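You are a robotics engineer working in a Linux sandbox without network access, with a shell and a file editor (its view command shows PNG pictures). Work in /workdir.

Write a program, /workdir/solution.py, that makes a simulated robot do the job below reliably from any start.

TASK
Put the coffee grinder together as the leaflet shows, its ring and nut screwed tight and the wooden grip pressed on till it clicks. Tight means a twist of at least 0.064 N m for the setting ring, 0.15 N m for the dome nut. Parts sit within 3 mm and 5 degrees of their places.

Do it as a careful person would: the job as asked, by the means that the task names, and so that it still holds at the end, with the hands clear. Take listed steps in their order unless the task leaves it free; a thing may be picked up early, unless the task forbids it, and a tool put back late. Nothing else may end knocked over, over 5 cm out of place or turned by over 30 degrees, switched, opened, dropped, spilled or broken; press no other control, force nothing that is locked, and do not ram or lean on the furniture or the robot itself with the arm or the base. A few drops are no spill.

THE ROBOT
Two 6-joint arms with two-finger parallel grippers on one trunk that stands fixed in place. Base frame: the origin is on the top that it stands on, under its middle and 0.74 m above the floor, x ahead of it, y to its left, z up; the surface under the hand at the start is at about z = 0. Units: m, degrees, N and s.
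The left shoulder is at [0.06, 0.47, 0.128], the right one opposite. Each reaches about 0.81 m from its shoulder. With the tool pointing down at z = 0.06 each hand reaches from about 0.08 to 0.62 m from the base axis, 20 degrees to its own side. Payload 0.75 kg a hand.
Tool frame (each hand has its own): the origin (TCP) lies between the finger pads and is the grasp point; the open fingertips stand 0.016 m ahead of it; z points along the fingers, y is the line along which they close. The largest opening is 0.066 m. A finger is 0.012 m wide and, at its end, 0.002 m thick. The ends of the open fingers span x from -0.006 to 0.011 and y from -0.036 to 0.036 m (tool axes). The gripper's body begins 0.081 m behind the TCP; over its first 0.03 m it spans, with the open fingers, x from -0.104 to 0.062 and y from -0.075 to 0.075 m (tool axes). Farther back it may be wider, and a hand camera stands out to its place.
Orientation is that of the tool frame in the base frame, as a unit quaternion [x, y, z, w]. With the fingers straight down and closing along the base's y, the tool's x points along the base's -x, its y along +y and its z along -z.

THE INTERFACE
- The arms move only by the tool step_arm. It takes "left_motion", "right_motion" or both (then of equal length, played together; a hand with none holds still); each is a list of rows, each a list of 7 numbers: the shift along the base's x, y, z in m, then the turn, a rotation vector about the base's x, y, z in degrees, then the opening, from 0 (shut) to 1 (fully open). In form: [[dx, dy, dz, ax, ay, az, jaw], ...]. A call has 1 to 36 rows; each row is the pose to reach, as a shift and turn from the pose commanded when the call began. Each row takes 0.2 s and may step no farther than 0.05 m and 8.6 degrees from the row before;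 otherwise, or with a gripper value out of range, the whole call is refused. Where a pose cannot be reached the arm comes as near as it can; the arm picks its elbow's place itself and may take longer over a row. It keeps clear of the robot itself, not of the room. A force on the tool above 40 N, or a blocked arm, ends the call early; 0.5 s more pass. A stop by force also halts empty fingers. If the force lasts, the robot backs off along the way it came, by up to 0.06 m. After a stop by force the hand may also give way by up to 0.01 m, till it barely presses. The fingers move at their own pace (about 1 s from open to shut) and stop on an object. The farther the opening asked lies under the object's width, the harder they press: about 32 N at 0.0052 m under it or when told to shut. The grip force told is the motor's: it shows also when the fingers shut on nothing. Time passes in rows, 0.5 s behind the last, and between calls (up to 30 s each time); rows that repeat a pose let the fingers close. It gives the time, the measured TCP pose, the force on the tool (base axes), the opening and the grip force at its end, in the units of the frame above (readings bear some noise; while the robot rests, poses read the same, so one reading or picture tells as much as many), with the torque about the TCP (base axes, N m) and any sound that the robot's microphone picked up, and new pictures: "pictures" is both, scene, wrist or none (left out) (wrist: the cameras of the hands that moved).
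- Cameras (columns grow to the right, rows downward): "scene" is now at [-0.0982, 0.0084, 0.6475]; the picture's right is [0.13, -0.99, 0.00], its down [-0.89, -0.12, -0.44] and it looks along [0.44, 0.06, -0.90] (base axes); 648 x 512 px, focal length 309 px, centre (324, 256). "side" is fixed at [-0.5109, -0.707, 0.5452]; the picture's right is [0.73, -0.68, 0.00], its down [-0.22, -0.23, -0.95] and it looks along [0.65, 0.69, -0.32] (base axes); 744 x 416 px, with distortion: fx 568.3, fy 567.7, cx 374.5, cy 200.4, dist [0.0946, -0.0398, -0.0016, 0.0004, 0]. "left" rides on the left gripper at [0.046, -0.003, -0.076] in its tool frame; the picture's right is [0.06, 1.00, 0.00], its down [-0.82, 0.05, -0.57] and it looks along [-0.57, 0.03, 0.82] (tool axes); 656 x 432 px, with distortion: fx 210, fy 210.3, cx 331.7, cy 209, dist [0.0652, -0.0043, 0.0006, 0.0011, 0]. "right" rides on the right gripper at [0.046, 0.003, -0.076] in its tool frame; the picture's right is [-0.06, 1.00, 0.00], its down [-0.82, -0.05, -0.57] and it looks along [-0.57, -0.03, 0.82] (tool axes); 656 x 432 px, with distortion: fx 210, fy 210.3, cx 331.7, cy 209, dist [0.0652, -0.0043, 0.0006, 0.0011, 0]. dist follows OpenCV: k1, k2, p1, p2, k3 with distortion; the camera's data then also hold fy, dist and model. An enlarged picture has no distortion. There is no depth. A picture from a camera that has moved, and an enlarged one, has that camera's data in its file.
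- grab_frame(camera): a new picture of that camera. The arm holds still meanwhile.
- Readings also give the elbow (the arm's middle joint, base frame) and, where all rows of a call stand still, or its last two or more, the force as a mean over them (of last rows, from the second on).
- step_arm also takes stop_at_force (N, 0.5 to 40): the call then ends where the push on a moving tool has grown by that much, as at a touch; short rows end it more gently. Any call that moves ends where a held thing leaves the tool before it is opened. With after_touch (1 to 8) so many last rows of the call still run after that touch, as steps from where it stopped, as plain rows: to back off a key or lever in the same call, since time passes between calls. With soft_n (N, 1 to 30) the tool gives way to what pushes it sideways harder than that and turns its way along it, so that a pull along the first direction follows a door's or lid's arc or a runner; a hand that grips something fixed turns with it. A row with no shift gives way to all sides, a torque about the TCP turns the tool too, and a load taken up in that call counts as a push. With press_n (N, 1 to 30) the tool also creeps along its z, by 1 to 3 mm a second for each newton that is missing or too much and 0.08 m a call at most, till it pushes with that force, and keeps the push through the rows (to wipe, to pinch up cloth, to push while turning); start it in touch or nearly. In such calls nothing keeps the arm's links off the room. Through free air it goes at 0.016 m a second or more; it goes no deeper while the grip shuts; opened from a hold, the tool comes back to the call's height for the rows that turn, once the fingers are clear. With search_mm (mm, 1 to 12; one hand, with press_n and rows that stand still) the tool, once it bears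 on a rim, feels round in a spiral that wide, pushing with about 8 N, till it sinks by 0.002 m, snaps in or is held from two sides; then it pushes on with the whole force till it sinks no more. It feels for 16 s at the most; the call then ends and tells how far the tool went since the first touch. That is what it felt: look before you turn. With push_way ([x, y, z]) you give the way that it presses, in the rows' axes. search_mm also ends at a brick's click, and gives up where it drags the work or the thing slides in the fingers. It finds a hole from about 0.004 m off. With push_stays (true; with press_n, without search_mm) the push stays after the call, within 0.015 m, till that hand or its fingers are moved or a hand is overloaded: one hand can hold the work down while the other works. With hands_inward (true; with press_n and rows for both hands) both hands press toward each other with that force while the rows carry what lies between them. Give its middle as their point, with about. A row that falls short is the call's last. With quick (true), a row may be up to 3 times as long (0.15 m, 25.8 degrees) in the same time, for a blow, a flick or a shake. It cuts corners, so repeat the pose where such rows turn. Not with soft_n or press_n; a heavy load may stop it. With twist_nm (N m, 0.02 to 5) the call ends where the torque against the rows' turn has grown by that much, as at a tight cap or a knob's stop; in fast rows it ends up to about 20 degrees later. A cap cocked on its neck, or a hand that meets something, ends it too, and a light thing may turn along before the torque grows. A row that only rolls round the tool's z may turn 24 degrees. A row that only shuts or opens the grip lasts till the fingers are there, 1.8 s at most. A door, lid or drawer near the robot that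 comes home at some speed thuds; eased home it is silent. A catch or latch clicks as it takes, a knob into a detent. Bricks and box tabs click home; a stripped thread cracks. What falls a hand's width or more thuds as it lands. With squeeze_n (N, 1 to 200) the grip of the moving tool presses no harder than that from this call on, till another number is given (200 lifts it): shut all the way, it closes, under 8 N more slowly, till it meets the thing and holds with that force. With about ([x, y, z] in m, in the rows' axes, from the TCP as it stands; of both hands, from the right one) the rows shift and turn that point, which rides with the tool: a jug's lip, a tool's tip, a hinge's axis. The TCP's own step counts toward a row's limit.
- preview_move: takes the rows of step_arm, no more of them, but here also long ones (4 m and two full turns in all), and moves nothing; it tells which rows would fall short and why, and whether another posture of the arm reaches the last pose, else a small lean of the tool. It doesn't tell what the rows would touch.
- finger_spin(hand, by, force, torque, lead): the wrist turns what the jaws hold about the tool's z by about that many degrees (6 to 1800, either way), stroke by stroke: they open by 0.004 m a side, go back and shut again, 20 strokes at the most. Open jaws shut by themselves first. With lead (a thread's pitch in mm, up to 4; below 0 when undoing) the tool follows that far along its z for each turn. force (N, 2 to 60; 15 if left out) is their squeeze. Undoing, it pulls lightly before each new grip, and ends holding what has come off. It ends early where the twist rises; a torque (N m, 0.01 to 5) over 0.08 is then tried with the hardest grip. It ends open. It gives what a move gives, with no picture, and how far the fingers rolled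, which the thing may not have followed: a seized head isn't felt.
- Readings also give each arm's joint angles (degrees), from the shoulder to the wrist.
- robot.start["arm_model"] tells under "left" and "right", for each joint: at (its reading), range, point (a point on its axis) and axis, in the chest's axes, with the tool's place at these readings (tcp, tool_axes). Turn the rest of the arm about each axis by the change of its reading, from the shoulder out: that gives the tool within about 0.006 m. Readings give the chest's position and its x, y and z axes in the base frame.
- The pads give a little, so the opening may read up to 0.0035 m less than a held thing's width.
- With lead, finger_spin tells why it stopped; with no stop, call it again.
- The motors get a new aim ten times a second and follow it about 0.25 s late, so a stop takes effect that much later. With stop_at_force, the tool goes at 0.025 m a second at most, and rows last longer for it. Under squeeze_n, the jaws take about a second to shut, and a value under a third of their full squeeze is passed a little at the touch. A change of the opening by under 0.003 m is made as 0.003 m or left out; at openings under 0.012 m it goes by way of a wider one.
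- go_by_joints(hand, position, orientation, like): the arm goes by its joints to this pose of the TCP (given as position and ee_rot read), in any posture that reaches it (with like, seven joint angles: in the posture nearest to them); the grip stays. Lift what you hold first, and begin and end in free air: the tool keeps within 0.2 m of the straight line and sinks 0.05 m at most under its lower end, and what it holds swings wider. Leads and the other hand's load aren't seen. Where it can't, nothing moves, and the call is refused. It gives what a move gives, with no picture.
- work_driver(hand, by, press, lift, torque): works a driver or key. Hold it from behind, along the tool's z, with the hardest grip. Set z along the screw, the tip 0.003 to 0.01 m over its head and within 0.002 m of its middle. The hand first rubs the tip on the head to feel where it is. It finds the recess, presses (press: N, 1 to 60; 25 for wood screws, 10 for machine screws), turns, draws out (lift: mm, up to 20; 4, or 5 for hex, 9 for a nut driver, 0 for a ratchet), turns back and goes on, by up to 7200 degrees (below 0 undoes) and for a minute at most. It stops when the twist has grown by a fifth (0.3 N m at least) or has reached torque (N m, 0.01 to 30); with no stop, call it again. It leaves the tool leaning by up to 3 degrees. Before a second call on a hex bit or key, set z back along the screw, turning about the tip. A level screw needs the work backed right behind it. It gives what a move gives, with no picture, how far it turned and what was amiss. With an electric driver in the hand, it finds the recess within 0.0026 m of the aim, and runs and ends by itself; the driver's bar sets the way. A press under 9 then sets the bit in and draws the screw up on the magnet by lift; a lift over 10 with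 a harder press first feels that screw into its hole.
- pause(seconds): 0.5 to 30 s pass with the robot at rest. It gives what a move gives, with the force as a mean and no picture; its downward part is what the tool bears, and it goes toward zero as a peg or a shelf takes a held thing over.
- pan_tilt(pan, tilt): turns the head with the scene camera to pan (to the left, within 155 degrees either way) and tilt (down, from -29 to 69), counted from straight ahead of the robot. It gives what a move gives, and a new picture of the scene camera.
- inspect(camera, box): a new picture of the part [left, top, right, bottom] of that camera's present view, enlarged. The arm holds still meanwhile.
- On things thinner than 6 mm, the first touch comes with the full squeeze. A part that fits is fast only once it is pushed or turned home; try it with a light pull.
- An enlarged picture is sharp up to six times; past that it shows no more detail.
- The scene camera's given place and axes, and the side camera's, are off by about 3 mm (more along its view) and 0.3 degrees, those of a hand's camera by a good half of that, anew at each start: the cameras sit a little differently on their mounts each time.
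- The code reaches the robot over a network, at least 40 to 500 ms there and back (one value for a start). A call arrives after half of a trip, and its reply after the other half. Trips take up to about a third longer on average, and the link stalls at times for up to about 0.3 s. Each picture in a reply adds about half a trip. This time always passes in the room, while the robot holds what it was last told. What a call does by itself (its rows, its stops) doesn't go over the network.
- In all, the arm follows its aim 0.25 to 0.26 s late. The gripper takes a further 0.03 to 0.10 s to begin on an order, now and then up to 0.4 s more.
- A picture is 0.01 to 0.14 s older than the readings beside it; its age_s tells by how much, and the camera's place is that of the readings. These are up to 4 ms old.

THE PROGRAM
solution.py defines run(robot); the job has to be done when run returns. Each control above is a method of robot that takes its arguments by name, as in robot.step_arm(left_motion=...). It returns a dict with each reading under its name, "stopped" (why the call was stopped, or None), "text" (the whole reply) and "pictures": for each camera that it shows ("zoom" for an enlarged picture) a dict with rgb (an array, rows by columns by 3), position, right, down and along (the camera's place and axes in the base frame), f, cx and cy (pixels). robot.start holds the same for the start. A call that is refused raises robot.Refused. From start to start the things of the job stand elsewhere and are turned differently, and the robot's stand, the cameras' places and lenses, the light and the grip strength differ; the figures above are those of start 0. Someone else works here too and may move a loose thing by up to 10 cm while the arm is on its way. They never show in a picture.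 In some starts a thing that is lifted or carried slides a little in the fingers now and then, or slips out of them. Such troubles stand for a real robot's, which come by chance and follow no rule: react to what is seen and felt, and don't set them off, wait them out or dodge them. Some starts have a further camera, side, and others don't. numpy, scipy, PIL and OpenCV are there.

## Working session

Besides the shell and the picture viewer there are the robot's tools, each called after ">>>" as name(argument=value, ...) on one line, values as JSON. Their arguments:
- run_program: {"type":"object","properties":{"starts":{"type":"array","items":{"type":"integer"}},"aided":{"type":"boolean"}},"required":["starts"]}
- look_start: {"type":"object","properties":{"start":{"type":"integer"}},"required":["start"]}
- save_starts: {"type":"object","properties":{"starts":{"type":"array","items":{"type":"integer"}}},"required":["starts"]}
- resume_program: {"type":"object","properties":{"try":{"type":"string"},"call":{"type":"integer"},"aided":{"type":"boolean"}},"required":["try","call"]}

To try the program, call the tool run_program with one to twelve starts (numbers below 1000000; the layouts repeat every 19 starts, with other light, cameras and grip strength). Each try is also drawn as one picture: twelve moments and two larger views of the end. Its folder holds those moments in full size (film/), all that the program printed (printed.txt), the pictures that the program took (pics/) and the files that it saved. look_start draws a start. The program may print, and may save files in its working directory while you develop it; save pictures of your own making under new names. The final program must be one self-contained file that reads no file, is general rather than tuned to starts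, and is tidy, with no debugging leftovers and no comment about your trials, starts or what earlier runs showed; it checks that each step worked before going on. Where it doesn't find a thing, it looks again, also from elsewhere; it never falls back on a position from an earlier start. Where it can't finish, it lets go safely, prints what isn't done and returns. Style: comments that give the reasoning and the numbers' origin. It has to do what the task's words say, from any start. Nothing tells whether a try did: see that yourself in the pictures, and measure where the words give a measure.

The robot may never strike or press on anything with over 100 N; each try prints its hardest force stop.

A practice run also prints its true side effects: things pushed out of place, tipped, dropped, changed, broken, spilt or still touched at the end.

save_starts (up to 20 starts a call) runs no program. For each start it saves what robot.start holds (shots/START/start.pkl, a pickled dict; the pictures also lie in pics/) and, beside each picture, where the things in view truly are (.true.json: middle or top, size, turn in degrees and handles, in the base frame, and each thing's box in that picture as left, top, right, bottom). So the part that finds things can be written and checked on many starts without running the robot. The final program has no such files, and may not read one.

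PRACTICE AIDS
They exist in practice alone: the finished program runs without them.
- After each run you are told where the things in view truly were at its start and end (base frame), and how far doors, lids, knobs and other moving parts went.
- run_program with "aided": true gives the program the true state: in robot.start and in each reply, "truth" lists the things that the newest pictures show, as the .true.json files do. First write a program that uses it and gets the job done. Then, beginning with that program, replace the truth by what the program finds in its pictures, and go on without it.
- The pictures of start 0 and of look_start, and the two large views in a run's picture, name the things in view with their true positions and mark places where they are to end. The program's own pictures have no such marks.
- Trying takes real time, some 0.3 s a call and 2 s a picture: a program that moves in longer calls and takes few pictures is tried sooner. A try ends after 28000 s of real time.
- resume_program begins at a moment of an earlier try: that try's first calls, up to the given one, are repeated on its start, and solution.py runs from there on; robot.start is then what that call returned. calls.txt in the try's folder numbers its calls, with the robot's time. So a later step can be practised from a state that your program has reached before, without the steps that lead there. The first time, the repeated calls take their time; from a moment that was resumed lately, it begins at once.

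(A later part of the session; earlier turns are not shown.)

```bash
cd /workdir/dev; cat src/30_parts* src/40_belief* src/50_arm*
```

```text
# ---------------------------------------------------------------------------------------------
# The parts. Sizes (mm) are measured from pictures; each part's origin is the middle of its foot.
# ---------------------------------------------------------------------------------------------

def body_solids():
    notch = np.arcsin(5 / 24)
    angles = np.r_[np.linspace(notch, np.pi / 4, 5), np.linspace(np.pi / 4, 3 * np.pi / 4, 13)[1:-1],
                   np.linspace(3 * np.pi / 4, np.pi - notch, 5)]
    half = np.r_[[(31, -5), (31, 5)], 24 * np.column_stack([np.cos(angles), np.sin(angles)])]
    pocket = np.r_[half, -half]
    edge = onto_square(pocket, 56)
    top = np.array([level(onto_square(pocket, 40), 75), level(edge, 75), level(edge, 88.8), level(pocket, 88.8),
                    level(pocket, 75), level(pocket * 0, 75)])
    rounded = np.array([(rz(k * np.pi / 2) @ ((57, 57, 0) + rz(angle) @ (3, 0, 0)))[:2] for k in range(4) for angle in rad([0, 30, 60, 90])])
    plate = np.array([level(rounded * half / 60, z) for half, z in
                      ((0, 0), (57, 0), (58.5, 0.4), (59.6, 1.5), (60, 3), (60, 9), (59.6, 10.5), (58.5, 11.6), (57, 12), (0, 12))])
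    pin = [(0, 88.8), (3, 88.8), (3, 95), (1.7, 98), (0, 98)]
    return [plate, top, slab(-48, -28.1, -48, 48, 12, 47.8), slab(28.1, 48, -48, 48, 12, 47.8), slab(-29, 29, 40, 47.9, 11, 49),
            slab(-48, 48, -48, 48, 47.8, 74.5), slab(-25, 25, -48.3, -47, 53.5, 69), lathe([(12, 75), (12, 75.2), (6.2, 75.2), (6.2, 75)], n=24),
            lathe(pin, (0, 40.1, 0), 12), lathe(pin, (0, -40.1, 0), 12)]


def drawer_solids():
    def wall(side, end):
        return np.array([(-26.85 + side, -29.6 + end), (26.85 - side, -29.6 + end), (26.85 - side, 56.6 - end), (-26.85 + side, 56.6 - end)])
    outer, inner = wall(0, 0), wall(3.3, 4.2)
    box = np.array([level(outer * 0, 0.4), level(outer, 0.4), level(outer, 33.8), level(inner, 33.8), level(inner, 3.2), level(inner * 0, 3.2)])
    knob = lathe([(0, 36.2), (3.8, 36.2), (3.8, 44.2), (8.6, 47.2), (8.6, 54.5), (5.6, 56.5), (0, 56.5)], (0, 0, 21.8), 20, rx(np.pi / 2))
    return [box, slab(-29.5, 29.5, -36.2, -29.6, 0, 40.4), knob]


def burr_solids():
    return [lathe([(16.9, 0), (22, 0), (23, 1), (23, 23), (22, 24), (16.9, 24), (16.9, 0)]),
            slab(22, 29.4, -3.7, 3.7, 0.2, 8.3), slab(-29.4, -22, -3.7, 3.7, 0.2, 8.3)]


def shaft_solids():
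    return [lathe([(0, 0), (4.5, 0), (4.5, 20), (14.85, 20), (14.85, 21.5), (8.5, 42), (4.95, 42), (4.95, 114.3), (3.95, 115.3), (0, 115.3)], n=24),
            slab(-3.4, 3.4, -3.4, 3.4, 115.3, 124), lathe([(0, 124), (2.95, 124), (2.95, 133), (1.95, 134), (0, 134)], n=20)]


def hopper_solids():
    eyelet = [(3.6, 0), (8, 0), (8, 2.6), (3.6, 2.6), (3.6, 0)]
    return [lathe([(24.1, 0), (28, 0), (28, 11), (37, 21.4), (46.9, 44), (46.9, 46), (45.1, 46), (35, 21.4), (24, 11), (24.1, 10), (24.1, 0)], n=48),
            lathe([(5.4, 32), (10.8, 32), (10.8, 52), (7.1, 52), (7.1, 60), (5.4, 60), (5.4, 32)], n=28),
            slab(9, 43.4, -4.8, 4.8, 38.6, 44.8), slab(-43.4, -9, -4.8, 4.8, 38.6, 44.8),
            lathe(eyelet, (0, 40, 0), 20), lathe(eyelet, (0, -40, 0), 20), slab(-5, 5, 26, 35, 0, 2.6), slab(-5, 5, -35, -26, 0, 2.6)]


def tube(inner, outer, height):
    return lathe([(inner, 0), (outer, 0), (outer, height), (inner, height), (inner, 0)], n=32)


def crank_solids():
    hub = circle(12, 0, 32)[:, :2]
    hole = onto_square(hub, 3.9)
    return [np.array([level(hole, 0), level(hub, 0), level(hub, 8), level(hole, 8), level(hole, 0)]), slab(10, 76, -5.5, 5.5, 0.3, 7.8),
            lathe([(0, 0), (10.8, 0), (10.8, 7.9), (0, 7.9)], (85, 0, 0), 32),
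            lathe([(0, 7.9), (3.4, 7.9), (3.4, 23.3), (2.4, 24.8), (0, 24.8)], (85, 0, 0), 16)]


def board_solids():
    return [slab(-54.8, 54.8, -109.7, 109.7, 0, 8), lathe([(0, 8), (14.7, 8), (14.7, 28), (0, 28)], (25, 80, 0), 24),
            lathe([(0, 8), (4.3, 8), (4.3, 20), (0, 20)], (-30, 80, 0), 16), slab(10, 40, -7, 1, 8, 16), slab(10, 40, -84, -76, 8, 16)]


def post(radius, z0, z1, x=0, y=0):
    """Obstacles are upright blocks with rounded corners: middle, half size and the corners' radius."""
    return np.array([x, y, (z0 + z1) / 2, radius, radius, (z1 - z0) / 2, radius]) * MM


def block(x0, x1, y0, y1, z0, z1):
    return np.array([(x0 + x1) / 2, (y0 + y1) / 2, (z0 + z1) / 2, (x1 - x0) / 2, (y1 - y0) / 2, (z1 - z0) / 2, 0]) * MM


class Part:
    """A thing's look and bulk, and how it is held: the point that comes between the fingertips, its
    width there, and the ways that the hand may face (degrees from the part's x; any, if none are given).
    Its seat is the height of its foot over the body's when it has been put on."""

    def __init__(self, name, solids, blocks, hold=(0, 0, 0), width=0, facings=None, repeats=0, seat=0):
        self.name, self.shape, self.blocks = name, Shape(*solids), np.array(blocks)
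        self.hold, self.width, self.seat = np.array(hold) * MM, width * MM, seat * MM
        self.facings = rad(np.arange(0, 360, 15) if facings is None else facings)
        self.repeats = repeats  # how often it looks the same in one turn; 0 for a round part
        self.yaws = np.linspace(0, 2 * np.pi, repeats or 24, endpoint=False)
        corners = np.unique(np.round(self.shape.corners / (4 * MM)), axis=0, return_index=True)[1]
        self.hull = self.shape.corners[corners[::1 + len(corners) // 120]]
        self.height = self.shape.size[2]

    def __repr__(self):
        return self.name


BODY = Part('grinder body', body_solids(), [block(-60, 60, -60, 60, 0, 12), block(-56, 56, -56, 56, 0, 89), post(3, 89, 98, y=40), post(3, 89, 98, y=-40)],
            (0, 40, 80), 32, (0, 180), repeats=1)
DRAWER = Part('grounds drawer', drawer_solids(), [block(-27, 27, -30, 57, 0, 34), block(-30, 30, -36, -30, 0, 41), block(-9, 9, -57, -36, 13, 31)],
              (0, -2, 28), 53.7, (90, -90), repeats=1, seat=12)
BURR = Part('ring burr', burr_solids(), [post(23, 0, 24), block(-29.5, 29.5, -4, 4, 0, 8.5)], (0, 0, 17.5), 46, repeats=2, seat=75)
SHAFT = Part('burr shaft', shaft_solids(), [post(5, 0, 134), post(15, 20, 42)], (0, 0, 100), 10, repeats=4, seat=54)
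SPRING = Part('spring', [tube(6.4, 7.8, 23.5)], [post(8, 0, 24)], (0, 0, 12), 16, seat=98)
HOPPER = Part('copper hopper', hopper_solids(), [post(47, 0, 46), post(11, 32, 52), post(7, 52, 60)], (0, 0, 40), 21.6, (0, 180), repeats=2, seat=88.8)
RING = Part('setting ring', [lathe([(7.5, 0), (15.5, 0), (15.5, 10.2), (12.9, 10.2), (12.9, 13), (5.95, 13), (5.95, 10.5), (7.5, 10), (7.5, 0)], n=32)],
            [post(15.5, 0, 10), post(13, 10, 13)], (0, 0, 3.5), 31, seat=143.5)
WASHER = Part('star washer', [tube(5.96, 11.3, 4)] + [slab(11, 14.1, -1.66, 1.66, 0, 4) @ rz(k * np.pi / 4).T for k in range(8)],
              [post(14.2, 0, 4)], (0, 0, 0.5), 27, np.arange(8) * 45 + 22.5, repeats=8, seat=152.2)
SPACER = Part('spacer', [lathe([(6.3, 0), (8.95, 0), (8.95, 12.5), (8.55, 12.9), (6.3, 12.9), (5.5, 12.1), (5.5, 0.8), (6.3, 0)], n=32)],
              [post(9, 0, 13)], (0, 0, 4.5), 18, seat=156.2)
CRANK = Part('crank', crank_solids(), [post(12, 0, 8), block(0, 85, -5.5, 5.5, 0, 8), post(11, 0, 8, x=85), post(3.5, 8, 25, x=85)],
             (40, 0, 3), 11, (0, 180), repeats=1, seat=169.3)
NUT = Part('dome nut', [lathe([(0, 0), (12.75, 0), (12.75, 11.5), (10.9, 11.5), (9.6, 15.9), (5, 18), (0, 19)], n=32)],
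           [post(13, 0, 19)], (0, 0, 4), 25.5, seat=183.7)
GRIP = Part('wooden grip', [lathe([(0, 0), (8.95, 0), (8.2, 10.8), (12.8, 15.8), (14.9, 18.9), (15.15, 27.1), (14.4, 28.8), (8, 35), (0, 36)], n=32)],
            [post(9, 0, 12), post(15.5, 12, 36)], (0, 0, 20), 30.2, seat=177.3)
BOARD = Part('parts board', board_solids(), [block(-55, 55, -110, 110, 0, 8), post(15, 8, 29, 25, 80), post(4.5, 8, 24, -30, 80), post(8, 8, 18, -30, 20),
                                             post(4.5, 8, 28, -30, 20), block(10, 40, -7, 1, 8, 16), block(10, 40, -84, -76, 8, 16)], repeats=1)
LEAFLET = Part('grinder leaflet', [slab(-210, 210, -96, 96, 0, 265)], [block(-210, 210, -96, 96, 0, 265)], repeats=1)
PARTS = [BODY, DRAWER, BURR, SHAFT, SPRING, HOPPER, RING, WASHER, SPACER, CRANK, NUT, GRIP]


def finger_section(z, opening):
    """A finger's cross section (mm, tool frame). It is a wedge, and its inner face falls back behind the tip."""
    back = 16 - z
    inner, outer = opening / MM / 2 + 0.1 * back, opening / MM / 2 + min(0.62 + 0.48 * back, 34)
    x0, x1 = -1.5 - 0.36 * back, 8.6 + 0.19 * back + 0.5 * max(back - 60, 0)
    return np.array([(x0, inner, z), (x1, inner, z), (x1, outer, z), (x0, outer, z)])


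@functools.cache
def fingers(opening, length=90):
    sections = [finger_section(16 - back, opening) for back in sorted({length, min(length, 60), 0}, reverse=True)]
    solid = np.array(sections + [np.tile(sections[-1].mean(axis=0), (4, 1))])
    return Shape(solid, (solid * [1, -1, 1])[:, ::-1])
# ---------------------------------------------------------------------------------------------
# What is known, and how well
# ---------------------------------------------------------------------------------------------

class Noting(dict):
    """Values that note which of them are read."""

    def __init__(self, values):
        super().__init__(values)
        self.read = set()

    def __getitem__(self, key):
        self.read.add(key)
        return super().__getitem__(key)


class Belief:
    """An extended Kalman filter over named poses and six-vectors. The parts, the cameras' mounts and
    the arms' errors are all in it, so each picture of a part also calibrates the arm that took it."""

    def __init__(self):
        self.values, self.slots, self.cov = {}, {}, np.zeros((0, 0))

    def put(self, key, value, cov):
        if key not in self.slots:
            self.slots[key] = slice(len(self.cov), len(self.cov) + 6)
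            self.cov = np.pad(self.cov, (0, 6))
        slot = self.slots[key]
        self.values[key] = value
        self.cov[slot, :] = self.cov[:, slot] = 0
        self.cov[slot, slot] = cov

    def loosen(self, key, cov, pivot=(0, 0, 0)):
        """Adds doubt to a pose; its turns are about a point of the thing itself."""
        lever = np.eye(6)
        lever[:3, 3:] = np.cross(np.eye(3), self.values[key][:3, :3] @ pivot)
        self.cov[self.slots[key], self.slots[key]] += lever @ cov @ lever.T

    @staticmethod
    def moved(value, step):
        return nudged(value, step) if value.ndim == 2 else value + step

    def linear(self, function):
        """The pose that the function makes of the values, and how it changes with them."""
        values = Noting(self.values)
        frame, slope = function(values), np.zeros((6, len(self.cov)))
        for key in values.read:
            steps = [function({**self.values, key: self.moved(self.values[key], step)}) for step in np.eye(6) * 1e-4]
            slope[:, self.slots[key]] = np.transpose([gap(frame, step) for step in steps]) / 1e-4
        return frame, slope

    def expect(self, function):
        frame, slope = self.linear(function)
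        return frame, slope @ self.cov @ slope.T

    def derive(self, key, function):
        """Replaces a pose by a function of the values, as when a part changes hands."""
        frame, slope = self.linear(function)
        slot, shared = self.slots[key], slope @ self.cov
        self.values[key] = frame
        self.cov[slot, :], self.cov[:, slot] = shared, shared.T
        self.cov[slot, slot] = shared @ slope.T

    def learn(self, function, seen, told, pull=np.zeros(6), slop=np.zeros((6, 6))):
        """Takes in that the function's pose is near the one seen, with the inverse covariance told.
        The pull is the likelihood's gradient there, and the slop what the function leaves out."""
        before, change = self.values, np.zeros(len(self.cov))
        for _ in range(3):
            frame, slope = self.linear(function)
            gain = self.cov @ slope.T @ np.linalg.inv(np.eye(6) + told @ (slope @ self.cov @ slope.T + slop))
            change = gain @ (told @ (gap(frame, seen) + slope @ change) + pull)
            self.values = {key: self.moved(value, change[self.slots[key]]) for key, value in before.items()}
        self.cov = self.cov - gain @ told @ slope @ self.cov
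        self.cov = (self.cov + self.cov.T) / 2
# ---------------------------------------------------------------------------------------------
# The arms
# ---------------------------------------------------------------------------------------------

# Link lengths (m) and joint ranges from the arm model. The ranges are cut by a few degrees,
# since the aims lead the joints. The robot refuses to swing a shoulder inward beyond 77 degrees.
UPPER_ARM, FOREARM, HAND = np.array([0.06, 0, 0.3]), 0.3, 0.1997
LOWEST, HIGHEST = rad([-100, -45, 20, -170, 8, -162]), rad([76.3, 66, 172, 170, 120, 162])
WIDEST = 0.066
GRIP_POINT = np.array([0.0025, 0, 0.0145])  # in the tool frame, just behind the middle of the fingertips
CAMERA_PLACE = {'left': (0.0465, -0.0028, -0.0761), 'right': (0.0464, 0.0028, -0.0761)}


class Trouble(Exception):
    """A step didn't go as planned."""


def hand_at(point, facing, lean=0.0):
    """The tool's pose with the fingertips at a point, pointing down but leaning the way it faces.
    The hand's camera is at its back and looks that way."""
    axes = rz(facing) @ ry(np.pi - lean)
    return pose(point - axes @ GRIP_POINT, axes)


@functools.cache
def hand_balls(opening):
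    """The hand as balls (x, y, z, radius) in the tool frame."""
    balls = []
    for z in (16, 10, 2, -8, -20, -34, -48, -62, -76):
        corners = finger_section(z, opening)
        for x, y, _ in np.r_[corners, (corners[::2] + corners[1::2]) / 2]:
            balls += [(x, y, z, 0.04 * (16 - z)), (x, -y, z, 0.04 * (16 - z))]
    balls += [(x, y, -96, 20) for x in (-20, 20) for y in range(-63, 64, 21)]  # the rail
    balls += [(x, y, -100, 24) for x in (-85, -60, -35) for y in (-10, 10)] + [(-75, 0, -135, 30)]  # the bracket
    balls += [(46, 0, -84, 23)] + [(0, 0, z, 42) for z in (-130, -165, -200)]  # the camera and the wrist
    return np.array(balls) * MM


class Arm:
    """One arm. Its joints are read with errors of several degrees, which the belief learns; poses here are true ones."""

    def __init__(self, cell, name):
        self.cell, self.name, self.side = cell, name, -1 if name == 'left' else 1
        self.shoulder = np.array([0.06, -0.47 * self.side, 0.128])
        self.command, self.command_known = self.reading(), False
        self.opening, self.load = WIDEST, None
        self.trim, self.trim_doubt = np.zeros((6, 2)), np.tile(np.diag(rad([0.15, 0.1]) ** 2), (6, 1, 1))
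        camera = Picture(cell.robot.start['pictures'][name]).pose
        self.mount = pose(CAMERA_PLACE[name], (inv(self.reading()) @ camera)[:3, :3])
        self.picture_offsets = [gap(camera @ inv(self.mount), self.reading())]
        cell.belief.put(name + ' joints', np.zeros(6), np.diag(rad([0.5, 0.5, 0.5, 2.5, 3, 2.5]) ** 2))
        cell.belief.put(name + ' base', np.eye(4), spread([9, 9, 4], 0.05))
        cell.belief.put(name + ' camera', self.mount, spread(1.7, 0.2))

    def __repr__(self):
        return self.name + ' hand'

    # Kinematics

    def links(self, q):
        """The elbow's place and the tool's pose."""
        heading = rz(self.side * q[0])
        elbow = self.shoulder + heading @ ry(q[1]) @ UPPER_ARM
        forearm = heading @ ry(q[1] + q[2])
        axes = forearm @ rz(self.side * q[3]) @ ry(q[4]) @ rz(self.side * q[5])
        return elbow, pose(elbow + FOREARM * forearm[:, 2] + HAND * axes[:, 2], axes)

    def solve(self, frame):
        """The joint angles for a pose, with the elbow up. Out of reach the arm is stretched."""
        wrist = frame[:3, 3] - HAND * frame[:3, 2] - self.shoulder
        upper, crook = norm(UPPER_ARM), np.arctan2(UPPER_ARM[0], UPPER_ARM[2])
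        bend = np.arccos(np.clip((wrist @ wrist - upper ** 2 - FOREARM ** 2) / (2 * upper * FOREARM), -1, 1))
        rise = np.arctan2(norm(wrist[:2]), wrist[2]) - np.arctan2(FOREARM * np.sin(bend), upper + FOREARM * np.cos(bend))
        rest = (rz(bearing(wrist)) @ ry(rise + bend)).T @ frame[:3, :3]
        return np.array([self.side * bearing(wrist), rise - crook, bend + crook, self.side * bearing(rest[:2, 2]),
                         np.arccos(np.clip(rest[2, 2], -1, 1)), self.side * np.arctan2(rest[2, 1], -rest[2, 0])])

    def reading(self):
        now = self.cell.readings
        return pose(now[self.name + '_position'], Rotation.from_quat(now[self.name + '_ee_rot']).as_matrix())

    def joints(self):
        return self.solve(self.reading())

    def width(self):
        return self.cell.readings[self.name + '_grip_width']

    def tool(self, q=None, values=None):
        values = self.cell.belief.values if values is None else values
        q = self.joints() if q is None else q
        return values[self.name + ' base'] @ self.links(q + values[self.name + ' joints'])[1]

    def joints_for(self, frame):
        values = self.cell.belief.values
        return self.solve(inv(values[self.name + ' base']) @ frame) - values[self.name + ' joints']

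    def reaches(self, frame):
        q = self.joints_for(frame)
        return bool(np.all((q > LOWEST) & (q < HIGHEST)))

    def balls(self, q, opening, load=None):
        """The forearm, the hand and what it holds (a part and its pose in the hand) as balls in the room."""
        balls = hand_balls(round(opening, 3))
        if load:
            balls = np.r_[balls, np.column_stack([apply(load[1], load[0].hull), np.zeros(len(load[0].hull))])]
        tool, elbow = self.tool(q), self.links(q)[0]
        forearm = np.linspace(apply(tool, (0, 0, -HAND)), elbow, 7)[1:]
        return np.r_[np.column_stack([apply(tool, balls[:, :3]), balls[:, 3]]), np.column_stack([forearm, np.full(6, 0.032)])]

    def carried(self):
        return (self.load, self.cell.belief.values[self.load]) if self.load else None

    # Motion

    def lag(self, q, ways):
        """How far each joint comes to rest from its aim after moving up (1), down (-1) or not at all.
        Sag and friction grow with the weight on the shoulder and the elbow; the trim is learned on the way."""
        out = 0.06 * np.cos(q[1]) + 0.3 * np.sin(q[1]) + 0.3 * np.sin(q[1] + q[2])
        fore = 0.3 * np.sin(q[1] + q[2])
        sag = rad([0, 0.33 + 1.95 * out, 1.3 * fore, 0, 0, 0])
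        friction = rad([0.18, 0.17 + 1.95 * out, 0.12 + 1.1 * fore, 0.17, 0.28, 0.25])
        return sag + self.trim[:, 0] - ways * (friction + self.trim[:, 1])

    def send(self, frames, **options):
        """Commands the poses in turn. Tells whether the arm went through them all."""
        dense = [self.command]
        for frame in frames:
            start, step = dense[-1], gap(dense[-1], frame)
            count = int(max(norm(step[:3]) / 0.048, norm(step[3:]) / rad(8.4))) + 1
            dense += [nudged(start, step * (k + 1) / count) for k in range(count)]
        for first in range(1, len(dense), 21):  # less than half a turn in one call
            chunk = dense[first:first + 21]
            steps = [gap(self.command, frame) for frame in chunk]
            rows = [[*step[:3].tolist(), *deg(step[3:]).tolist(), float(self.opening / WIDEST)] for step in steps]
            reply = self.cell.call('step_arm', **{self.name + '_motion': rows}, **options)
            self.command = chunk[-1]
            if self.load and self.width() < self.load.width / 3:
                self.command, self.command_known, part = self.reading(), False, self.load
                self.cell.lose(part)
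                raise Trouble(f'the {part} has slipped out of the fingers')
            if reply['stopped'] or 'out of reach' in reply['text']:
                self.command, self.command_known = self.reading(), False
                return False
            if 'press_n' in options:
                self.command, self.command_known = self.reading(), False
        return True

    def follow(self, path, free=True, **options):
        """Takes the joints along a path, each aim leading its joint by the lag. At the end the aims
        go to where the joints carry no friction, or they would creep on."""
        start = at = self.joints()
        ways, aims = np.zeros(6), []
        for q in path:
            moves = np.abs(q - at) > rad(0.05)
            ways, at = np.where(moves, np.sign(q - at), ways), np.where(moves, q, at)
            aims.append(at - self.lag(at, ways))
        aims += [aims[-1]] * 2 + [at - self.lag(at, 0)]
        done = self.send([self.links(q)[1] for q in aims], **options)
        self.trim_doubt += np.diag(rad([0.02, 0.015]) ** 2) * (1 + 30 * np.abs(at - start)[1:3].sum())
        if done and free:
            # A Kalman step for each joint that was to move; every move also ends 0.12 degrees off at random.
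            slope = np.column_stack([np.abs(ways), -ways])
            shared = np.einsum('jab,jb->ja', self.trim_doubt, slope)
            gain = shared / (np.sum(shared * slope, axis=1, keepdims=True) + rad(0.12) ** 2)
            self.trim += gain * np.clip(self.joints() - at, -rad(0.8), rad(0.8))[:, None]
            self.trim_doubt -= gain[:, :, None] * shared[:, None]
        return done

    def line(self, frame, speed=0.1, **options):
        """Goes straight to a pose."""
        start = self.tool()
        step = gap(start, frame)
        count = int(max(norm(step[:3]) / (0.2 * speed), norm(step[3:]) / rad(6))) + 1
        path = [self.joints_for(nudged(start, step * (k + 1) / count)) for k in range(count)]
        if np.any(np.abs(np.diff([self.joints()] + path, axis=0)) > rad(40)) or np.any((path < LOWEST - rad(5)) | (path > HIGHEST + rad([0.7, 3, 3, 3, 3, 3]))):
            raise Trouble(f'the {self} cannot go straight there')
        return self.follow(path, **options)

    def miss(self, frame, point=GRIP_POINT):
        """How far a point of the tool is from where it would be at the given pose."""
        return apply(self.tool(), point) - apply(frame, point)

    def settle(self, frame, within, point=GRIP_POINT, height=1.5 * MM, tries=6):
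        """Every move ends about half a millimetre off at random, so it is repeated till it is good."""
        for _ in range(tries):
            miss = self.miss(frame, point)
            if norm(miss[:2]) < within and abs(miss[2]) < height and norm(gap(self.tool(), frame)[3:]) < rad(0.8):
                return True
            if not self.line(frame):
                raise Trouble(f'the {self} met something')
        return False

    def grip(self, opening, squeeze=200):
        self.opening = float(np.clip(opening, 0, WIDEST))
        self.send([self.command] * 2, squeeze_n=squeeze)
        self.trim_doubt[1:3, 0, 0] += rad(0.15) ** 2  # the load may change

    def roll(self):
        return self.side * self.joints()[5]

    def turn(self, angle, **options):
        """Rolls the last joint alone, so that the hand stays where it is."""
        count = int(abs(angle) / rad(7)) + 1
        return self.send([self.command @ pose(axes=rz(each)) for each in np.linspace(0, angle, count + 1)[1:]] + [self.command @ pose(axes=rz(angle))], **options)

    def twist(self):
        """The torque against a clockwise turn, as the motors tell it."""
        return -np.dot(self.cell.readings[self.name + '_wrist_torque'], self.reading()[:3, 2])

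    def resume(self):
        """After a stop the commanded pose isn't known well; a move by joints sets it anew."""
        if not self.command_known:
            q = self.joints()
            frame = self.links(q - self.lag(q, 0))[1]
            like = deg(np.insert(q, 2, 0)).tolist()
            try:
                self.cell.call('go_by_joints', hand=self.name, position=frame[:3, 3].tolist(),
                               orientation=Rotation.from_matrix(frame[:3, :3]).as_quat().tolist(), like=like)
                self.command, self.command_known = frame, True
            except self.cell.robot.Refused:
                pass

    # Finding a way

    def room(self, path):
        """The least distance to anything at each of the joint angles."""
        opening = max(self.width(), self.opening)
        return self.cell.distance(np.array([self.balls(q, opening, self.carried()) for q in path]), (self,))

    def raised(self, q, height):
        """The joint angles with the tool lifted to a height, drawn in as far as that takes."""
        frame = self.tool(q)
        frame[2, 3] = max(frame[2, 3], height)
        inward = np.r_[unit((self.shoulder - frame[:3, 3])[:2]), 0]
        for back in np.arange(0, 0.3, 0.03):
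            if self.reaches(shifted(frame, inward * back)):
                return self.joints_for(shifted(frame, inward * back))
        return q

    def between(self, corners):
        """Joint angles along the corners, in steps that fit a row."""
        path = []
        for a, b in zip(corners, corners[1:]):
            marks = [self.links(q)[1] for q in np.linspace(a, b, 7)]
            steps = np.array([gap(*pair) for pair in zip(marks, marks[1:])])
            count = int(6 * max(norm(steps[:, :3], axis=1).max() / 0.042, norm(steps[:, 3:], axis=1).max() / rad(8))) + 1
            path += list(np.linspace(a, b, count + 1)[1:]) if np.abs(a - b).max() > 1e-6 else []
        return path or [corners[-1]]

    def way_to(self, goal):
        """The lowest way over everything. Near its ends it may be as tight as they are."""
        start = self.joints()
        ends = self.room([start, goal])
        places = [self.tool(q)[:3, 3] for q in (start, goal)]
        best = (-np.inf, None)
        for height, inward in itertools.product((0, 0.1, 0.14, 0.18, 0.22, 0.26, 0.3, 0.34, 0.38), (False, True)):
            corners = [start, self.raised(start, height), self.raised(goal, height), goal]
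            if inward:
                corners.insert(2, np.r_[corners[2][0], corners[1][1:]] if corners[1][1] < corners[2][1] else np.r_[corners[1][0], corners[2][1:]])
            path = self.between(corners)
            checks = np.array([q for pair in zip([start] + path, path) for q in np.linspace(*pair, 3)[1:]])
            passed = np.array([self.tool(q)[:3, 3] for q in checks])
            needed = np.min([end - 3 * MM + 0.08 * norm(passed - place, axis=1) for end, place in zip(ends, places)], axis=0)
            spare = np.min(self.room(checks) - np.minimum(needed, 0.025))
            if spare >= 0:
                return path
            best = max(best, (spare, path), key=lambda item: item[0])
        if best[0] < -0.012:
            raise Trouble(f'the {self} finds no free way')
        return best[1]

    def travel(self, frame, opening=None):
        """Goes to a pose through free air."""
        if not self.reaches(frame):
            raise Trouble(f'the {self} does not reach there')
        self.resume()
        if opening is not None:
            self.opening = min(opening, WIDEST)
        path = self.way_to(self.joints_for(frame))
        before = path[-2] if len(path) > 1 else self.joints()
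        if not self.follow(path[:-1] + [before + (path[-1] - before) * share for share in (0.6, 0.9, 1)]):
            raise Trouble(f'the {self} was stopped on its way')

    def park(self):
        """Swings the hand out to its own side, where it hides nothing from the head."""
        heading = -self.side * rad(50)
        frame = hand_at(self.shoulder + rz(heading) @ (0.27, 0, 0.15), heading)
        if norm(self.miss(frame)) > 0.05:
            self.travel(frame)
```

```bash
cd /workdir/dev; cat src/60_cell* src/70_hands*
```

```text
# ---------------------------------------------------------------------------------------------
# The table, and looking at it
# ---------------------------------------------------------------------------------------------

# The robot's own bulk: the head's mast, which leans back, and the foot of each arm.
ROBOT_BLOCKS = np.array([post(54, 0, 35), post(40, 35, 80), post(26, 80, 200, x=-15), post(28, 200, 330, x=-35), post(28, 330, 500, x=-58)]
                        + [b for y in (470, -470) for b in (post(100, 0, 20, 60, y), post(68, 20, 165, 60, y), block(-140, 0, y - 55, y + 55, 0, 75))])
TABLE = 'table'


def block_distance(points, blocks):
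    """From points to the nearest of the blocks; negative inside."""
    beyond = np.abs(points[..., None, :] - blocks[:, :3]) - blocks[:, 3:6]
    flat = beyond[..., :2] + blocks[:, 6:]
    flat = norm(np.maximum(flat, 0), axis=-1) + np.minimum(flat.max(axis=-1), 0) - blocks[:, 6]
    return (np.hypot(np.maximum(flat, 0), np.maximum(beyond[..., 2], 0)) + np.minimum(np.maximum(flat, beyond[..., 2]), 0)).min(axis=-1)


class Cell:
    """The robot with what it knows of its table."""

    def __init__(self, robot):
        self.robot, self.readings, self.belief = robot, robot.start, Belief()
        self.belief.put('scene camera', np.eye(4), spread([2, 2, 4], 0.3))
        self.lenses = {name: {key: value for key, value in data.items() if key != 'rgb'} | {'size': np.array(data['rgb'].shape[1::-1])}
                       for name, data in robot.start['pictures'].items()}
        self.head = Picture(robot.start['pictures']['scene']).pose
        self.left, self.right = self.arms = Arm(self, 'left'), Arm(self, 'right')
        self.carriers = {}  # for each part that has been found: the arm or part that its pose is counted from, or None
        self.last_seen = {}
        self.clutter = np.zeros((0, 7))
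        self.fresh = True

    def call(self, name, **arguments):
        reply = getattr(self.robot, name)(**arguments)
        self.fresh = 'left_position' in reply
        if self.fresh:
            self.readings = reply
        return reply

    # Where things are

    def frame_of(self, thing, values=None, joints=None):
        """The pose of a part, of an arm's tool or, for None, of the room."""
        values = self.belief.values if values is None else values
        if thing is None:
            return np.eye(4)
        if thing in self.arms:
            return thing.tool((joints or {}).get(thing), values)
        return self.frame_of(self.carriers[thing], values, joints) @ values[thing]

    def note(self, part, frame, doubt):
        self.carriers[part] = None
        self.belief.put(part, frame, doubt)

    def lose(self, part):
        self.last_seen[part] = self.frame_of(part)
        del self.carriers[part]
        for arm in self.arms:
            arm.load = None if arm.load is part else arm.load

    def mounted(self):
        return [part for part, carrier in self.carriers.items() if isinstance(carrier, Part)]

    def hand_over(self, part, carrier, doubt):
        """From now on the part rides with the carrier. The doubt, in the room's axes, is what the change adds."""
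        joints = {arm: arm.joints() for arm in self.arms}
        self.belief.derive(part, lambda values: inv(self.frame_of(carrier, values, joints)) @ self.frame_of(part, values, joints))
        self.carriers[part] = carrier
        both = np.kron(np.eye(2), self.frame_of(carrier)[:3, :3])
        self.belief.loosen(part, both.T @ doubt @ both, part.hold)
        for arm in self.arms:
            arm.load = next((held for held, by in self.carriers.items() if by is arm), None)

    def presume(self, part, frame, shift, turn):
        """Takes in that the part is near a pose on its carrier, within so many mm (where it is held) and degrees."""
        self.belief.learn(lambda values: values[part] @ pose(part.hold), frame @ pose(part.hold), np.linalg.inv(spread(shift, turn)))

    @contextlib.contextmanager
    def supposing(self, part, frame):
        """For planning as if a loose part stood elsewhere."""
        real = self.belief.values
        self.belief.values = {**real, part: frame}
        try:
            yield
        finally:
            self.belief.values = real

    def distance(self, balls, without):
        """For each set of balls the least distance to the table, the things on it and the robot."""
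        points, radii = balls[..., :3], balls[..., 3]
        least = block_distance(points, np.r_[ROBOT_BLOCKS, self.clutter])
        if TABLE not in without:
            least = np.minimum(least, points[..., 2])
        low, high = points.min(axis=(0, 1)) - 0.08, points.max(axis=(0, 1)) + 0.08
        for part, carrier in self.carriers.items():
            frame = self.frame_of(part)
            middle = apply(frame, part.shape.middle)
            if part not in without and not (carrier in self.arms and carrier in without) and norm(middle - np.clip(middle, low, high)) < part.shape.reach:
                least = np.minimum(least, block_distance(apply(inv(frame), points), part.blocks))
        for other in self.arms:
            if other not in without:
                theirs = other.balls(other.joints(), other.width())
                theirs = theirs[np.all((theirs[:, :3] > low) & (theirs[:, :3] < high), axis=1)][::-1][:120]
                if len(theirs):
                    least = np.minimum(least, (norm(points[..., None, :] - theirs[:, :3], axis=-1) - theirs[:, 3]).min(axis=-1))
        return (least - radii).min(axis=-1)

    # Looking

    def eye(self, arm, picture=None):
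        """A camera's true pose as a function of the belief's values: the head's, or that on an arm."""
        if arm is None:
            given = picture.pose if picture else self.head
            return lambda values: given @ values['scene camera']
        q = self.joints_at(arm, picture)[arm]
        return lambda values: arm.tool(q, values) @ values[arm.name + ' camera']

    def joints_at(self, arm, picture):
        """Both arms' joints when a picture was taken. A hand's camera tells its arm's pose more finely than the readings do."""
        joints = {each: each.joints() for each in self.arms}
        if arm and picture:
            joints[arm] = arm.solve(nudged(picture.pose @ inv(arm.mount), np.median(arm.picture_offsets, axis=0)))
        return joints

    def picture(self, arm, points=None, margin=0.0):
        """A picture, enlarged to the given points of the room if there are any. None if they are out of view."""
        name = arm.name if arm else 'scene'
        fresh = self.fresh
        if points is None:
            data = self.call('grab_frame', camera=name)['pictures'][name]
        else:
            lens, seen = self.lenses[name], apply(inv(self.eye(arm)(self.belief.values)), points)
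            if seen[:, 2].min() < 0.01:
                return None
            flat = seen[:, :2] / seen[:, 2:]
            flat = flat * (1 + lens.get('dist', [0])[0] * np.sum(flat ** 2, axis=1, keepdims=True))
            pixels = flat * lens['f'] + (lens['cx'], lens['cy'])
            spare = margin * lens['f'] / seen[:, 2].mean() + 2
            low, high = np.maximum(pixels.min(axis=0) - spare, 0), np.minimum(pixels.max(axis=0) + spare, lens['size'])
            if np.any(high - low < 6):
                return None
            half = lens['size'] / 2 * max(1 / 6, np.max((high - low) / lens['size']))
            middle = np.clip((low + high) / 2, half, lens['size'] - half)
            data = self.call('inspect', camera=name, box=np.round(np.r_[middle - half, middle + half]).astype(int).tolist())['pictures']['zoom']
        picture = Picture(data)
        if arm and fresh:
            arm.picture_offsets.append(gap(picture.pose @ inv(arm.mount), arm.reading()))
        return picture

    def in_front(self, part, eye, joints):
        """What may hide the part, with its pose in the camera's frame."""
        back, others = inv(eye), []
        things = [(other.shape, self.frame_of(other, None, joints)) for other in self.carriers if other not in (part, LEAFLET)]
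        things += [(fingers(round(arm.width(), 4)), arm.tool(joints[arm])) for arm in self.arms]
        middle = apply(back @ self.frame_of(part, None, joints), part.shape.middle)
        for shape, frame in things:
            theirs = apply(back @ frame, shape.middle)
            along = np.clip(theirs @ unit(middle), 0, norm(middle) + part.shape.reach)
            if norm(theirs - along * unit(middle)) < shape.reach + part.shape.reach * along / norm(middle):
                others.append((shape, back @ frame))
        return others

    def fit(self, arm, picture, part, least=0.45, learn=True):
        """Fits a part in a picture, as far from its expected pose as the doubt allows. Gives the share of
        its outline that was found, and learns from the fit if that is at least as given."""
        eye, joints = self.eye(arm, picture), self.joints_at(arm, picture)

        def view(values):
            return inv(eye(values)) @ self.frame_of(part, values, joints)

        expected, doubt = self.belief.expect(view)
        if picture.f[0] / norm(apply(expected, part.shape.middle)) > 7 / MM:  # finer than the shapes are known
            picture = picture.shrunk(2)
        slop = spread(0.03, 0.03) if self.carriers[part] is arm else spread(0.2, 0.1)
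        doubt = doubt + slop
        others = self.in_front(part, eye(self.belief.values), joints)
        ray, axis = unit(expected[:3, 3]), expected[:3, 2]
        depth = np.sqrt(ray @ doubt[:3, :3] @ ray)
        aside = np.sqrt(max(np.trace(doubt[:3, :3]) - depth ** 2, 0) / 2)
        turn = np.sqrt(axis @ doubt[3:, 3:] @ axis)
        tilt = np.sqrt(max(np.trace(doubt[3:, 3:]) - turn ** 2, 0) / 2)
        slack = np.clip(3 * (aside + max(tilt, turn * bool(part.repeats)) * part.shape.reach), 0.7 * MM, 1.2 * MM + 0.05 * part.shape.reach)
        starts = [expected]
        if aside > 0.4 * MM:
            depths = steps_within(2.5 * depth, 0.05 * norm(expected[:3, 3]))
            turns = steps_within(min(2.5 * turn, np.pi / part.repeats), min(rad(12), 3 * MM / norm(part.shape.size[:2] / 2))) if part.repeats else [0]
            guesses = [shifted(expected @ pose(axes=rz(angle)), ray * further) for further in depths for angle in turns]
            starts += [frame for _, frame in search(picture, part.shape, guesses, 3.5 * aside + MM, others)]
        fits = []
        for start in starts:
            frame, score, told = refine([picture], part.shape, start, expected, doubt, others, slack)
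            step = gap(expected, frame)
            surprise = step @ np.linalg.solve(doubt, step)
            fits.append((score - max(surprise - 12, 0) / 100, frame, told, np.linalg.solve(doubt, step), surprise))
        score, frame, told, pull, surprise = max(fits, key=lambda item: item[0])
        self.last_fit = (arm, picture, part, frame, expected, others, score, surprise, aside)
        if learn and score >= least:
            self.belief.learn(view, frame, told, pull, slop)
        return score

    def look(self, arm, part, *more, least=0.45):
        """Takes an enlarged picture of a part and fits it there. Tells whether it was seen."""
        frame, doubt = self.belief.expect(lambda values: inv(self.eye(arm)(values)) @ self.frame_of(part, values))
        points = np.concatenate([apply(self.frame_of(each), each.hull) for each in (part, *more)])
        picture = self.picture(arm, points, 3 * np.sqrt(np.linalg.eigvalsh(doubt[:3, :3])[-1]) + 3 * MM)
        if picture is None:
            return False
        seen = self.fit(arm, picture, part, least) >= least
        for each in more:
            self.fit(arm, picture, each)
        return seen

    def learn_mount(self, arm):
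        """The fingers show where a hand's camera sits."""
        shape = fingers(arm.width(), 45)
        picture = self.picture(arm, apply(arm.tool(), shape.corners[shape.corners[:, 2] > 0]), 0.012)

        def view(values):
            return inv(values[arm.name + ' camera'])

        expected, doubt = self.belief.expect(view)
        starts = [expected] + [frame for _, frame in search(picture, shape, [expected], 6 * MM)]
        frame, score, told = max((refine([picture], shape, start, expected, doubt, slack=3 * MM) for start in starts), key=lambda fit: fit[1])
        self.last_fit = (arm, picture, Part('fingers', [slab(0, 1, 0, 1, 0, 1)], []), frame, expected, (), score, 0, 0)
        self.last_fit[2].shape = shape
        if score > 0.5:
            self.belief.learn(view, frame, told, np.linalg.solve(doubt, gap(expected, frame)), spread(0.2, 0.05))


def steps_within(limit, step):
    count = int(limit / step + 0.5)
    return np.arange(-count, count + 1) * step
# ---------------------------------------------------------------------------------------------
# Taking and leaving
# ---------------------------------------------------------------------------------------------

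SPARE, LOOSE = 0.016, 0.010  # how much wider than a part the fingers open to take it, and to let it go
LEANS = (0, 15, -15, 30, -30, 45)
KEEP_OUT = 0.105  # a hand needs this much room from the grinder's axis to take something off the table


def backed(frame, distance):
    return shifted(frame, -distance * frame[:3, 2])


def burden(cell, arm, frames, opening, without=()):
    """How awkward it is for the hand to be at these poses: near things, or near the end of a joint's
    range. Infinite where it can't be."""
    path = []
    for frame in frames:
        path.append(arm.joints_for(frame))
        if np.any((path[-1] < LOWEST) | (path[-1] > HIGHEST)):
            return np.inf
    room = cell.distance(np.array([arm.balls(q, min(opening, WIDEST)) for q in path]), (TABLE, *cell.arms, *without))
    spare = np.minimum(path - LOWEST, HIGHEST - path) / rad([5, 10, 25, 10, 12, 40])
    strain = np.sum(np.maximum(1 - spare, 0) ** 2, axis=1).max() + 0.05 * abs(path[0][5])
    return strain + np.mean(np.maximum(1 - room / 0.012, 0) ** 2) * 4 if room.min() > MM else np.inf


def grasps(part):
    """The tool's poses on a part, each with a cost that grows with its lean."""
    for lean in rad(LEANS):
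        dip = max(6.1 * np.sin(lean), -4 * np.sin(lean)) * MM  # a leaning fingertip has one corner lower
        for facing in part.facings:
            yield abs(lean) / rad(30), hand_at(part.hold + UP * dip, facing, lean)


def best_way(cell, part, goals, without=()):
    """The easiest way to take a part and bring it to one of the goals, which are lists of its poses.
    Gives the arm, the grasp and the goal's key, or None."""
    frame, known = cell.frame_of(part), {}
    least, best = np.inf, None
    for (cost, grasp), arm in itertools.product(grasps(part), cell.arms):
        if cost >= least:
            break
        picks = [shifted(frame @ grasp, UP * up) for up in (0.002, 0.015, 0.03 + part.height - part.hold[2])]
        cost += burden(cell, arm, picks, part.width + SPARE, (part, *without))
        for key, goal in goals.items():
            if cost >= least:
                break
            puts = [each @ grasp for each in goal]
            same = (arm, *np.round(puts[0].ravel(), 3))  # a round part comes to the same pose in many ways
            if same not in known:
                known[same] = burden(cell, arm, puts, part.width + LOOSE, (part, *without))
            if cost + known[same] < least:
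                least, best = cost + known[same], (arm, grasp, key)
    return best


def make_way(cell, *busy):
    for arm in cell.arms:
        if arm not in busy:
            arm.park()


def close_on(cell, arm, part, grasp):
    """Comes down on a part from above, looking twice on the way, and shuts the fingers."""
    def aim(up):
        return shifted(cell.frame_of(part) @ grasp, UP * up)

    above = max(apply(cell.frame_of(part), part.hull)[:, 2].max() - apply(aim(0), GRIP_POINT)[2], 0.01)
    make_way(cell, arm)
    arm.travel(aim(above + 0.03), part.width + SPARE)
    for up in (above + 0.008, 2 * MM):
        if not cell.look(arm, part, least=0.4):
            cell.lose(part)
            raise Trouble(f'the {part} is not where it was')
        if not arm.line(aim(up), speed=0.06):
            raise Trouble(f'the {arm} met something over the {part}')
    arm.settle(aim(0), 1.5 * MM, height=1.2 * MM)
    arm.grip(0)
    if abs(arm.width() - part.width + 1.5 * MM) > 5 * MM:
        arm.grip(part.width + SPARE)
        arm.line(aim(above + 0.03))
        cell.lose(part)
        raise Trouble(f'the fingers missed the {part}')
    cell.hand_over(part, arm, spread([1, 1, 0.7], [2, 2, 4]))
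    cell.presume(part, inv(grasp), [9, 0.4, 9], [1.5, 9, 9])  # the fingers centre what they take


def see_load(cell, arm):
    """Sees how the part lies in the hand. It may have slid and turned between the pads."""
    for shift, turn in ((1.3, [0.7, 2.5, 1.5]), (3, [1, 7, 6])):
        cell.belief.loosen(arm.load, spread([shift, 0.2, shift], turn), arm.load.hold)
        if cell.look(arm, arm.load, least=0.4):
            return True
    return False


def take(cell, arm, part, grasp):
    """Takes a part and lifts it off any peg, socket or shaft that it stands on."""
    close_on(cell, arm, part, grasp)
    frame = cell.frame_of(part)
    on_grinder = norm((frame - cell.frame_of(BODY))[:2, 3]) < 0.06
    arm.line(shifted(arm.tool(), UP * max(0.032, on_grinder * (grinder_top(cell) + 0.008 - frame[2, 3]))), speed=0.05)
    see_load(cell, arm)


def grinder_top(cell):
    return max(cell.frame_of(part)[2, 3] + part.height for part in (BODY, *cell.mounted()))


def lower(cell, arm, aim, floor, stride=0.006):
    """Lowers the load in short strides till it bears on something. The arm is soft, so a stride
    presses with a few newtons only. aim(up) is the tool's pose with the load that high over its
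    place, and the height reached is returned."""
    def height():
        return (arm.tool() @ cell.belief.values[arm.load] - aim(0) @ cell.belief.values[arm.load])[2, 3]

    up = height()
    while up > floor + 0.7 * MM:
        step = min(stride, up - floor)
        for further in (0, 3 * MM):  # the joints' friction alone may hold it back once
            arm.line(aim(up - step - further), speed=0.03, free=False)
            if up - height() > 0.3 * step:
                break
        if up - height() < 0.4 * step:
            break
        up = height()
    return height()


def let_go(cell, arm, carrier, clear):
    """Opens the fingers and lifts their tips to a height."""
    cell.hand_over(arm.load, carrier, spread([0.7, 0.7, 1], 1.5))
    arm.grip(arm.width() + LOOSE)
    arm.line(shifted(arm.tool(), UP * max(clear - apply(arm.tool(), GRIP_POINT)[2], 0.02)), speed=0.07)


def footprint(blocks, frame=np.eye(4)):
    """Blocks as upright rods that fill them: x, y, the top's height and the radius."""
    rods = []
    for x, y, z, a, b, h, r in blocks:
        grid = [np.linspace(r - half, half - r, int((half - r) / 0.008) + 1 + (half > r)) for half in (a, b)]
        rods += [(x + u, y + v, z + h, r) for u, v in itertools.product(*grid)]
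    rods = np.array(rods)
    return np.column_stack([apply(frame, rods[:, :3]), rods[:, 3]])


def footprints(cell):
    """Those of all that stands on the table, with the robot and the clutter under the key None."""
    loose = [part for part, carrier in cell.carriers.items() if carrier is None]
    return {None: footprint(np.r_[ROBOT_BLOCKS, cell.clutter])} | {part: footprint(part.blocks, cell.frame_of(part)) for part in loose}


def free_spots(cell, part, bodies=()):
    """Places on the table with room around the part, clear of the grinder's poses, the handiest first."""
    rods = np.concatenate([rods for thing, rods in footprints(cell).items() if thing is not part])
    radius = norm(part.hull[:, :2], axis=1).max()
    spots = []
    for x, y in itertools.product(np.arange(0.08, 0.5, 0.02), np.arange(-0.3, 0.56, 0.02)):
        room = np.min(np.hypot(rods[:, 0] - x, rods[:, 1] - y) - rods[:, 3] - 0.3 * rods[:, 2]) - radius
        apart = min(norm(body[:2, 3] - (x, y)) for body in (cell.frame_of(BODY), *bodies)) - radius
        near, far = sorted(norm(arm.shoulder[:2] - (x, y)) for arm in cell.arms)
        if room > 0.015 and apart > KEEP_OUT + 0.012 and 0.2 < near < 0.55:
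            spots.append((max(0.04 - room, 0) * 6 + max(far - 0.56, 0) + norm(cell.frame_of(part)[:2, 3] - (x, y)) / 2, x, y))
    return [np.array([x, y, 0]) for _, x, y in sorted(spots)]


def set_down(cell, arm, frame):
    """Puts the load on the table."""
    part = arm.load

    def aim(up):
        return shifted(frame, UP * up) @ inv(cell.belief.values[part])

    arm.travel(aim(0.03))
    see_load(cell, arm)
    arm.line(aim(0.008), speed=0.06)
    lower(cell, arm, aim, -3 * MM)
    let_go(cell, arm, None, part.height + 0.025)
    cell.presume(part, pose(cell.frame_of(part)[:3, 3] * [1, 1, 0], rz(yaw_of(cell.frame_of(part)))), [9, 9, 0.3], [0.2, 0.2, 9])
    if not cell.look(arm, part, least=0.4):
        cell.lose(part)
        raise Trouble(f'the {part} did not stay where it was put')


def on_table(spot, yaw):
    return [pose(spot + UP * up, rz(yaw)) for up in (0.002, 0.03)]


def move_aside(cell, part, bodies=(), goals=None):
    """Stands a part on a free spot; if goals are given, on one from which it can be brought to them."""
    for spot in free_spots(cell, part, bodies)[:40]:
        yaws = list(np.arange(0, 2 * np.pi, np.pi / 6))
        if goals:
            yaws = [yaw for yaw in (yaws if part.repeats else yaws[:1]) if could_bring(cell, part, pose(spot, rz(yaw)), goals)]
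            yaws = part.yaws if yaws and not part.repeats else yaws
        way = best_way(cell, part, {yaw: on_table(spot, yaw) for yaw in yaws})
        if way:
            arm, grasp, yaw = way
            take(cell, arm, part, grasp)
            return set_down(cell, arm, pose(spot, rz(yaw)))
    raise Trouble(f'neither hand can move the {part}')


def could_bring(cell, part, frame, goals):
    with cell.supposing(part, frame):
        return best_way(cell, part, goals) is not None


def fetch(cell, part, goals):
    """Takes a part so that it can be brought to one of the goals, by way of the table if need be.
    Gives the arm and the goal's key."""
    for _ in range(2):
        way = best_way(cell, part, goals)
        if way:
            take(cell, way[0], part, way[1])
            return way[0], way[2]
        move_aside(cell, part, goals=goals)
    raise Trouble(f'neither hand can bring the {part} to its place')
```

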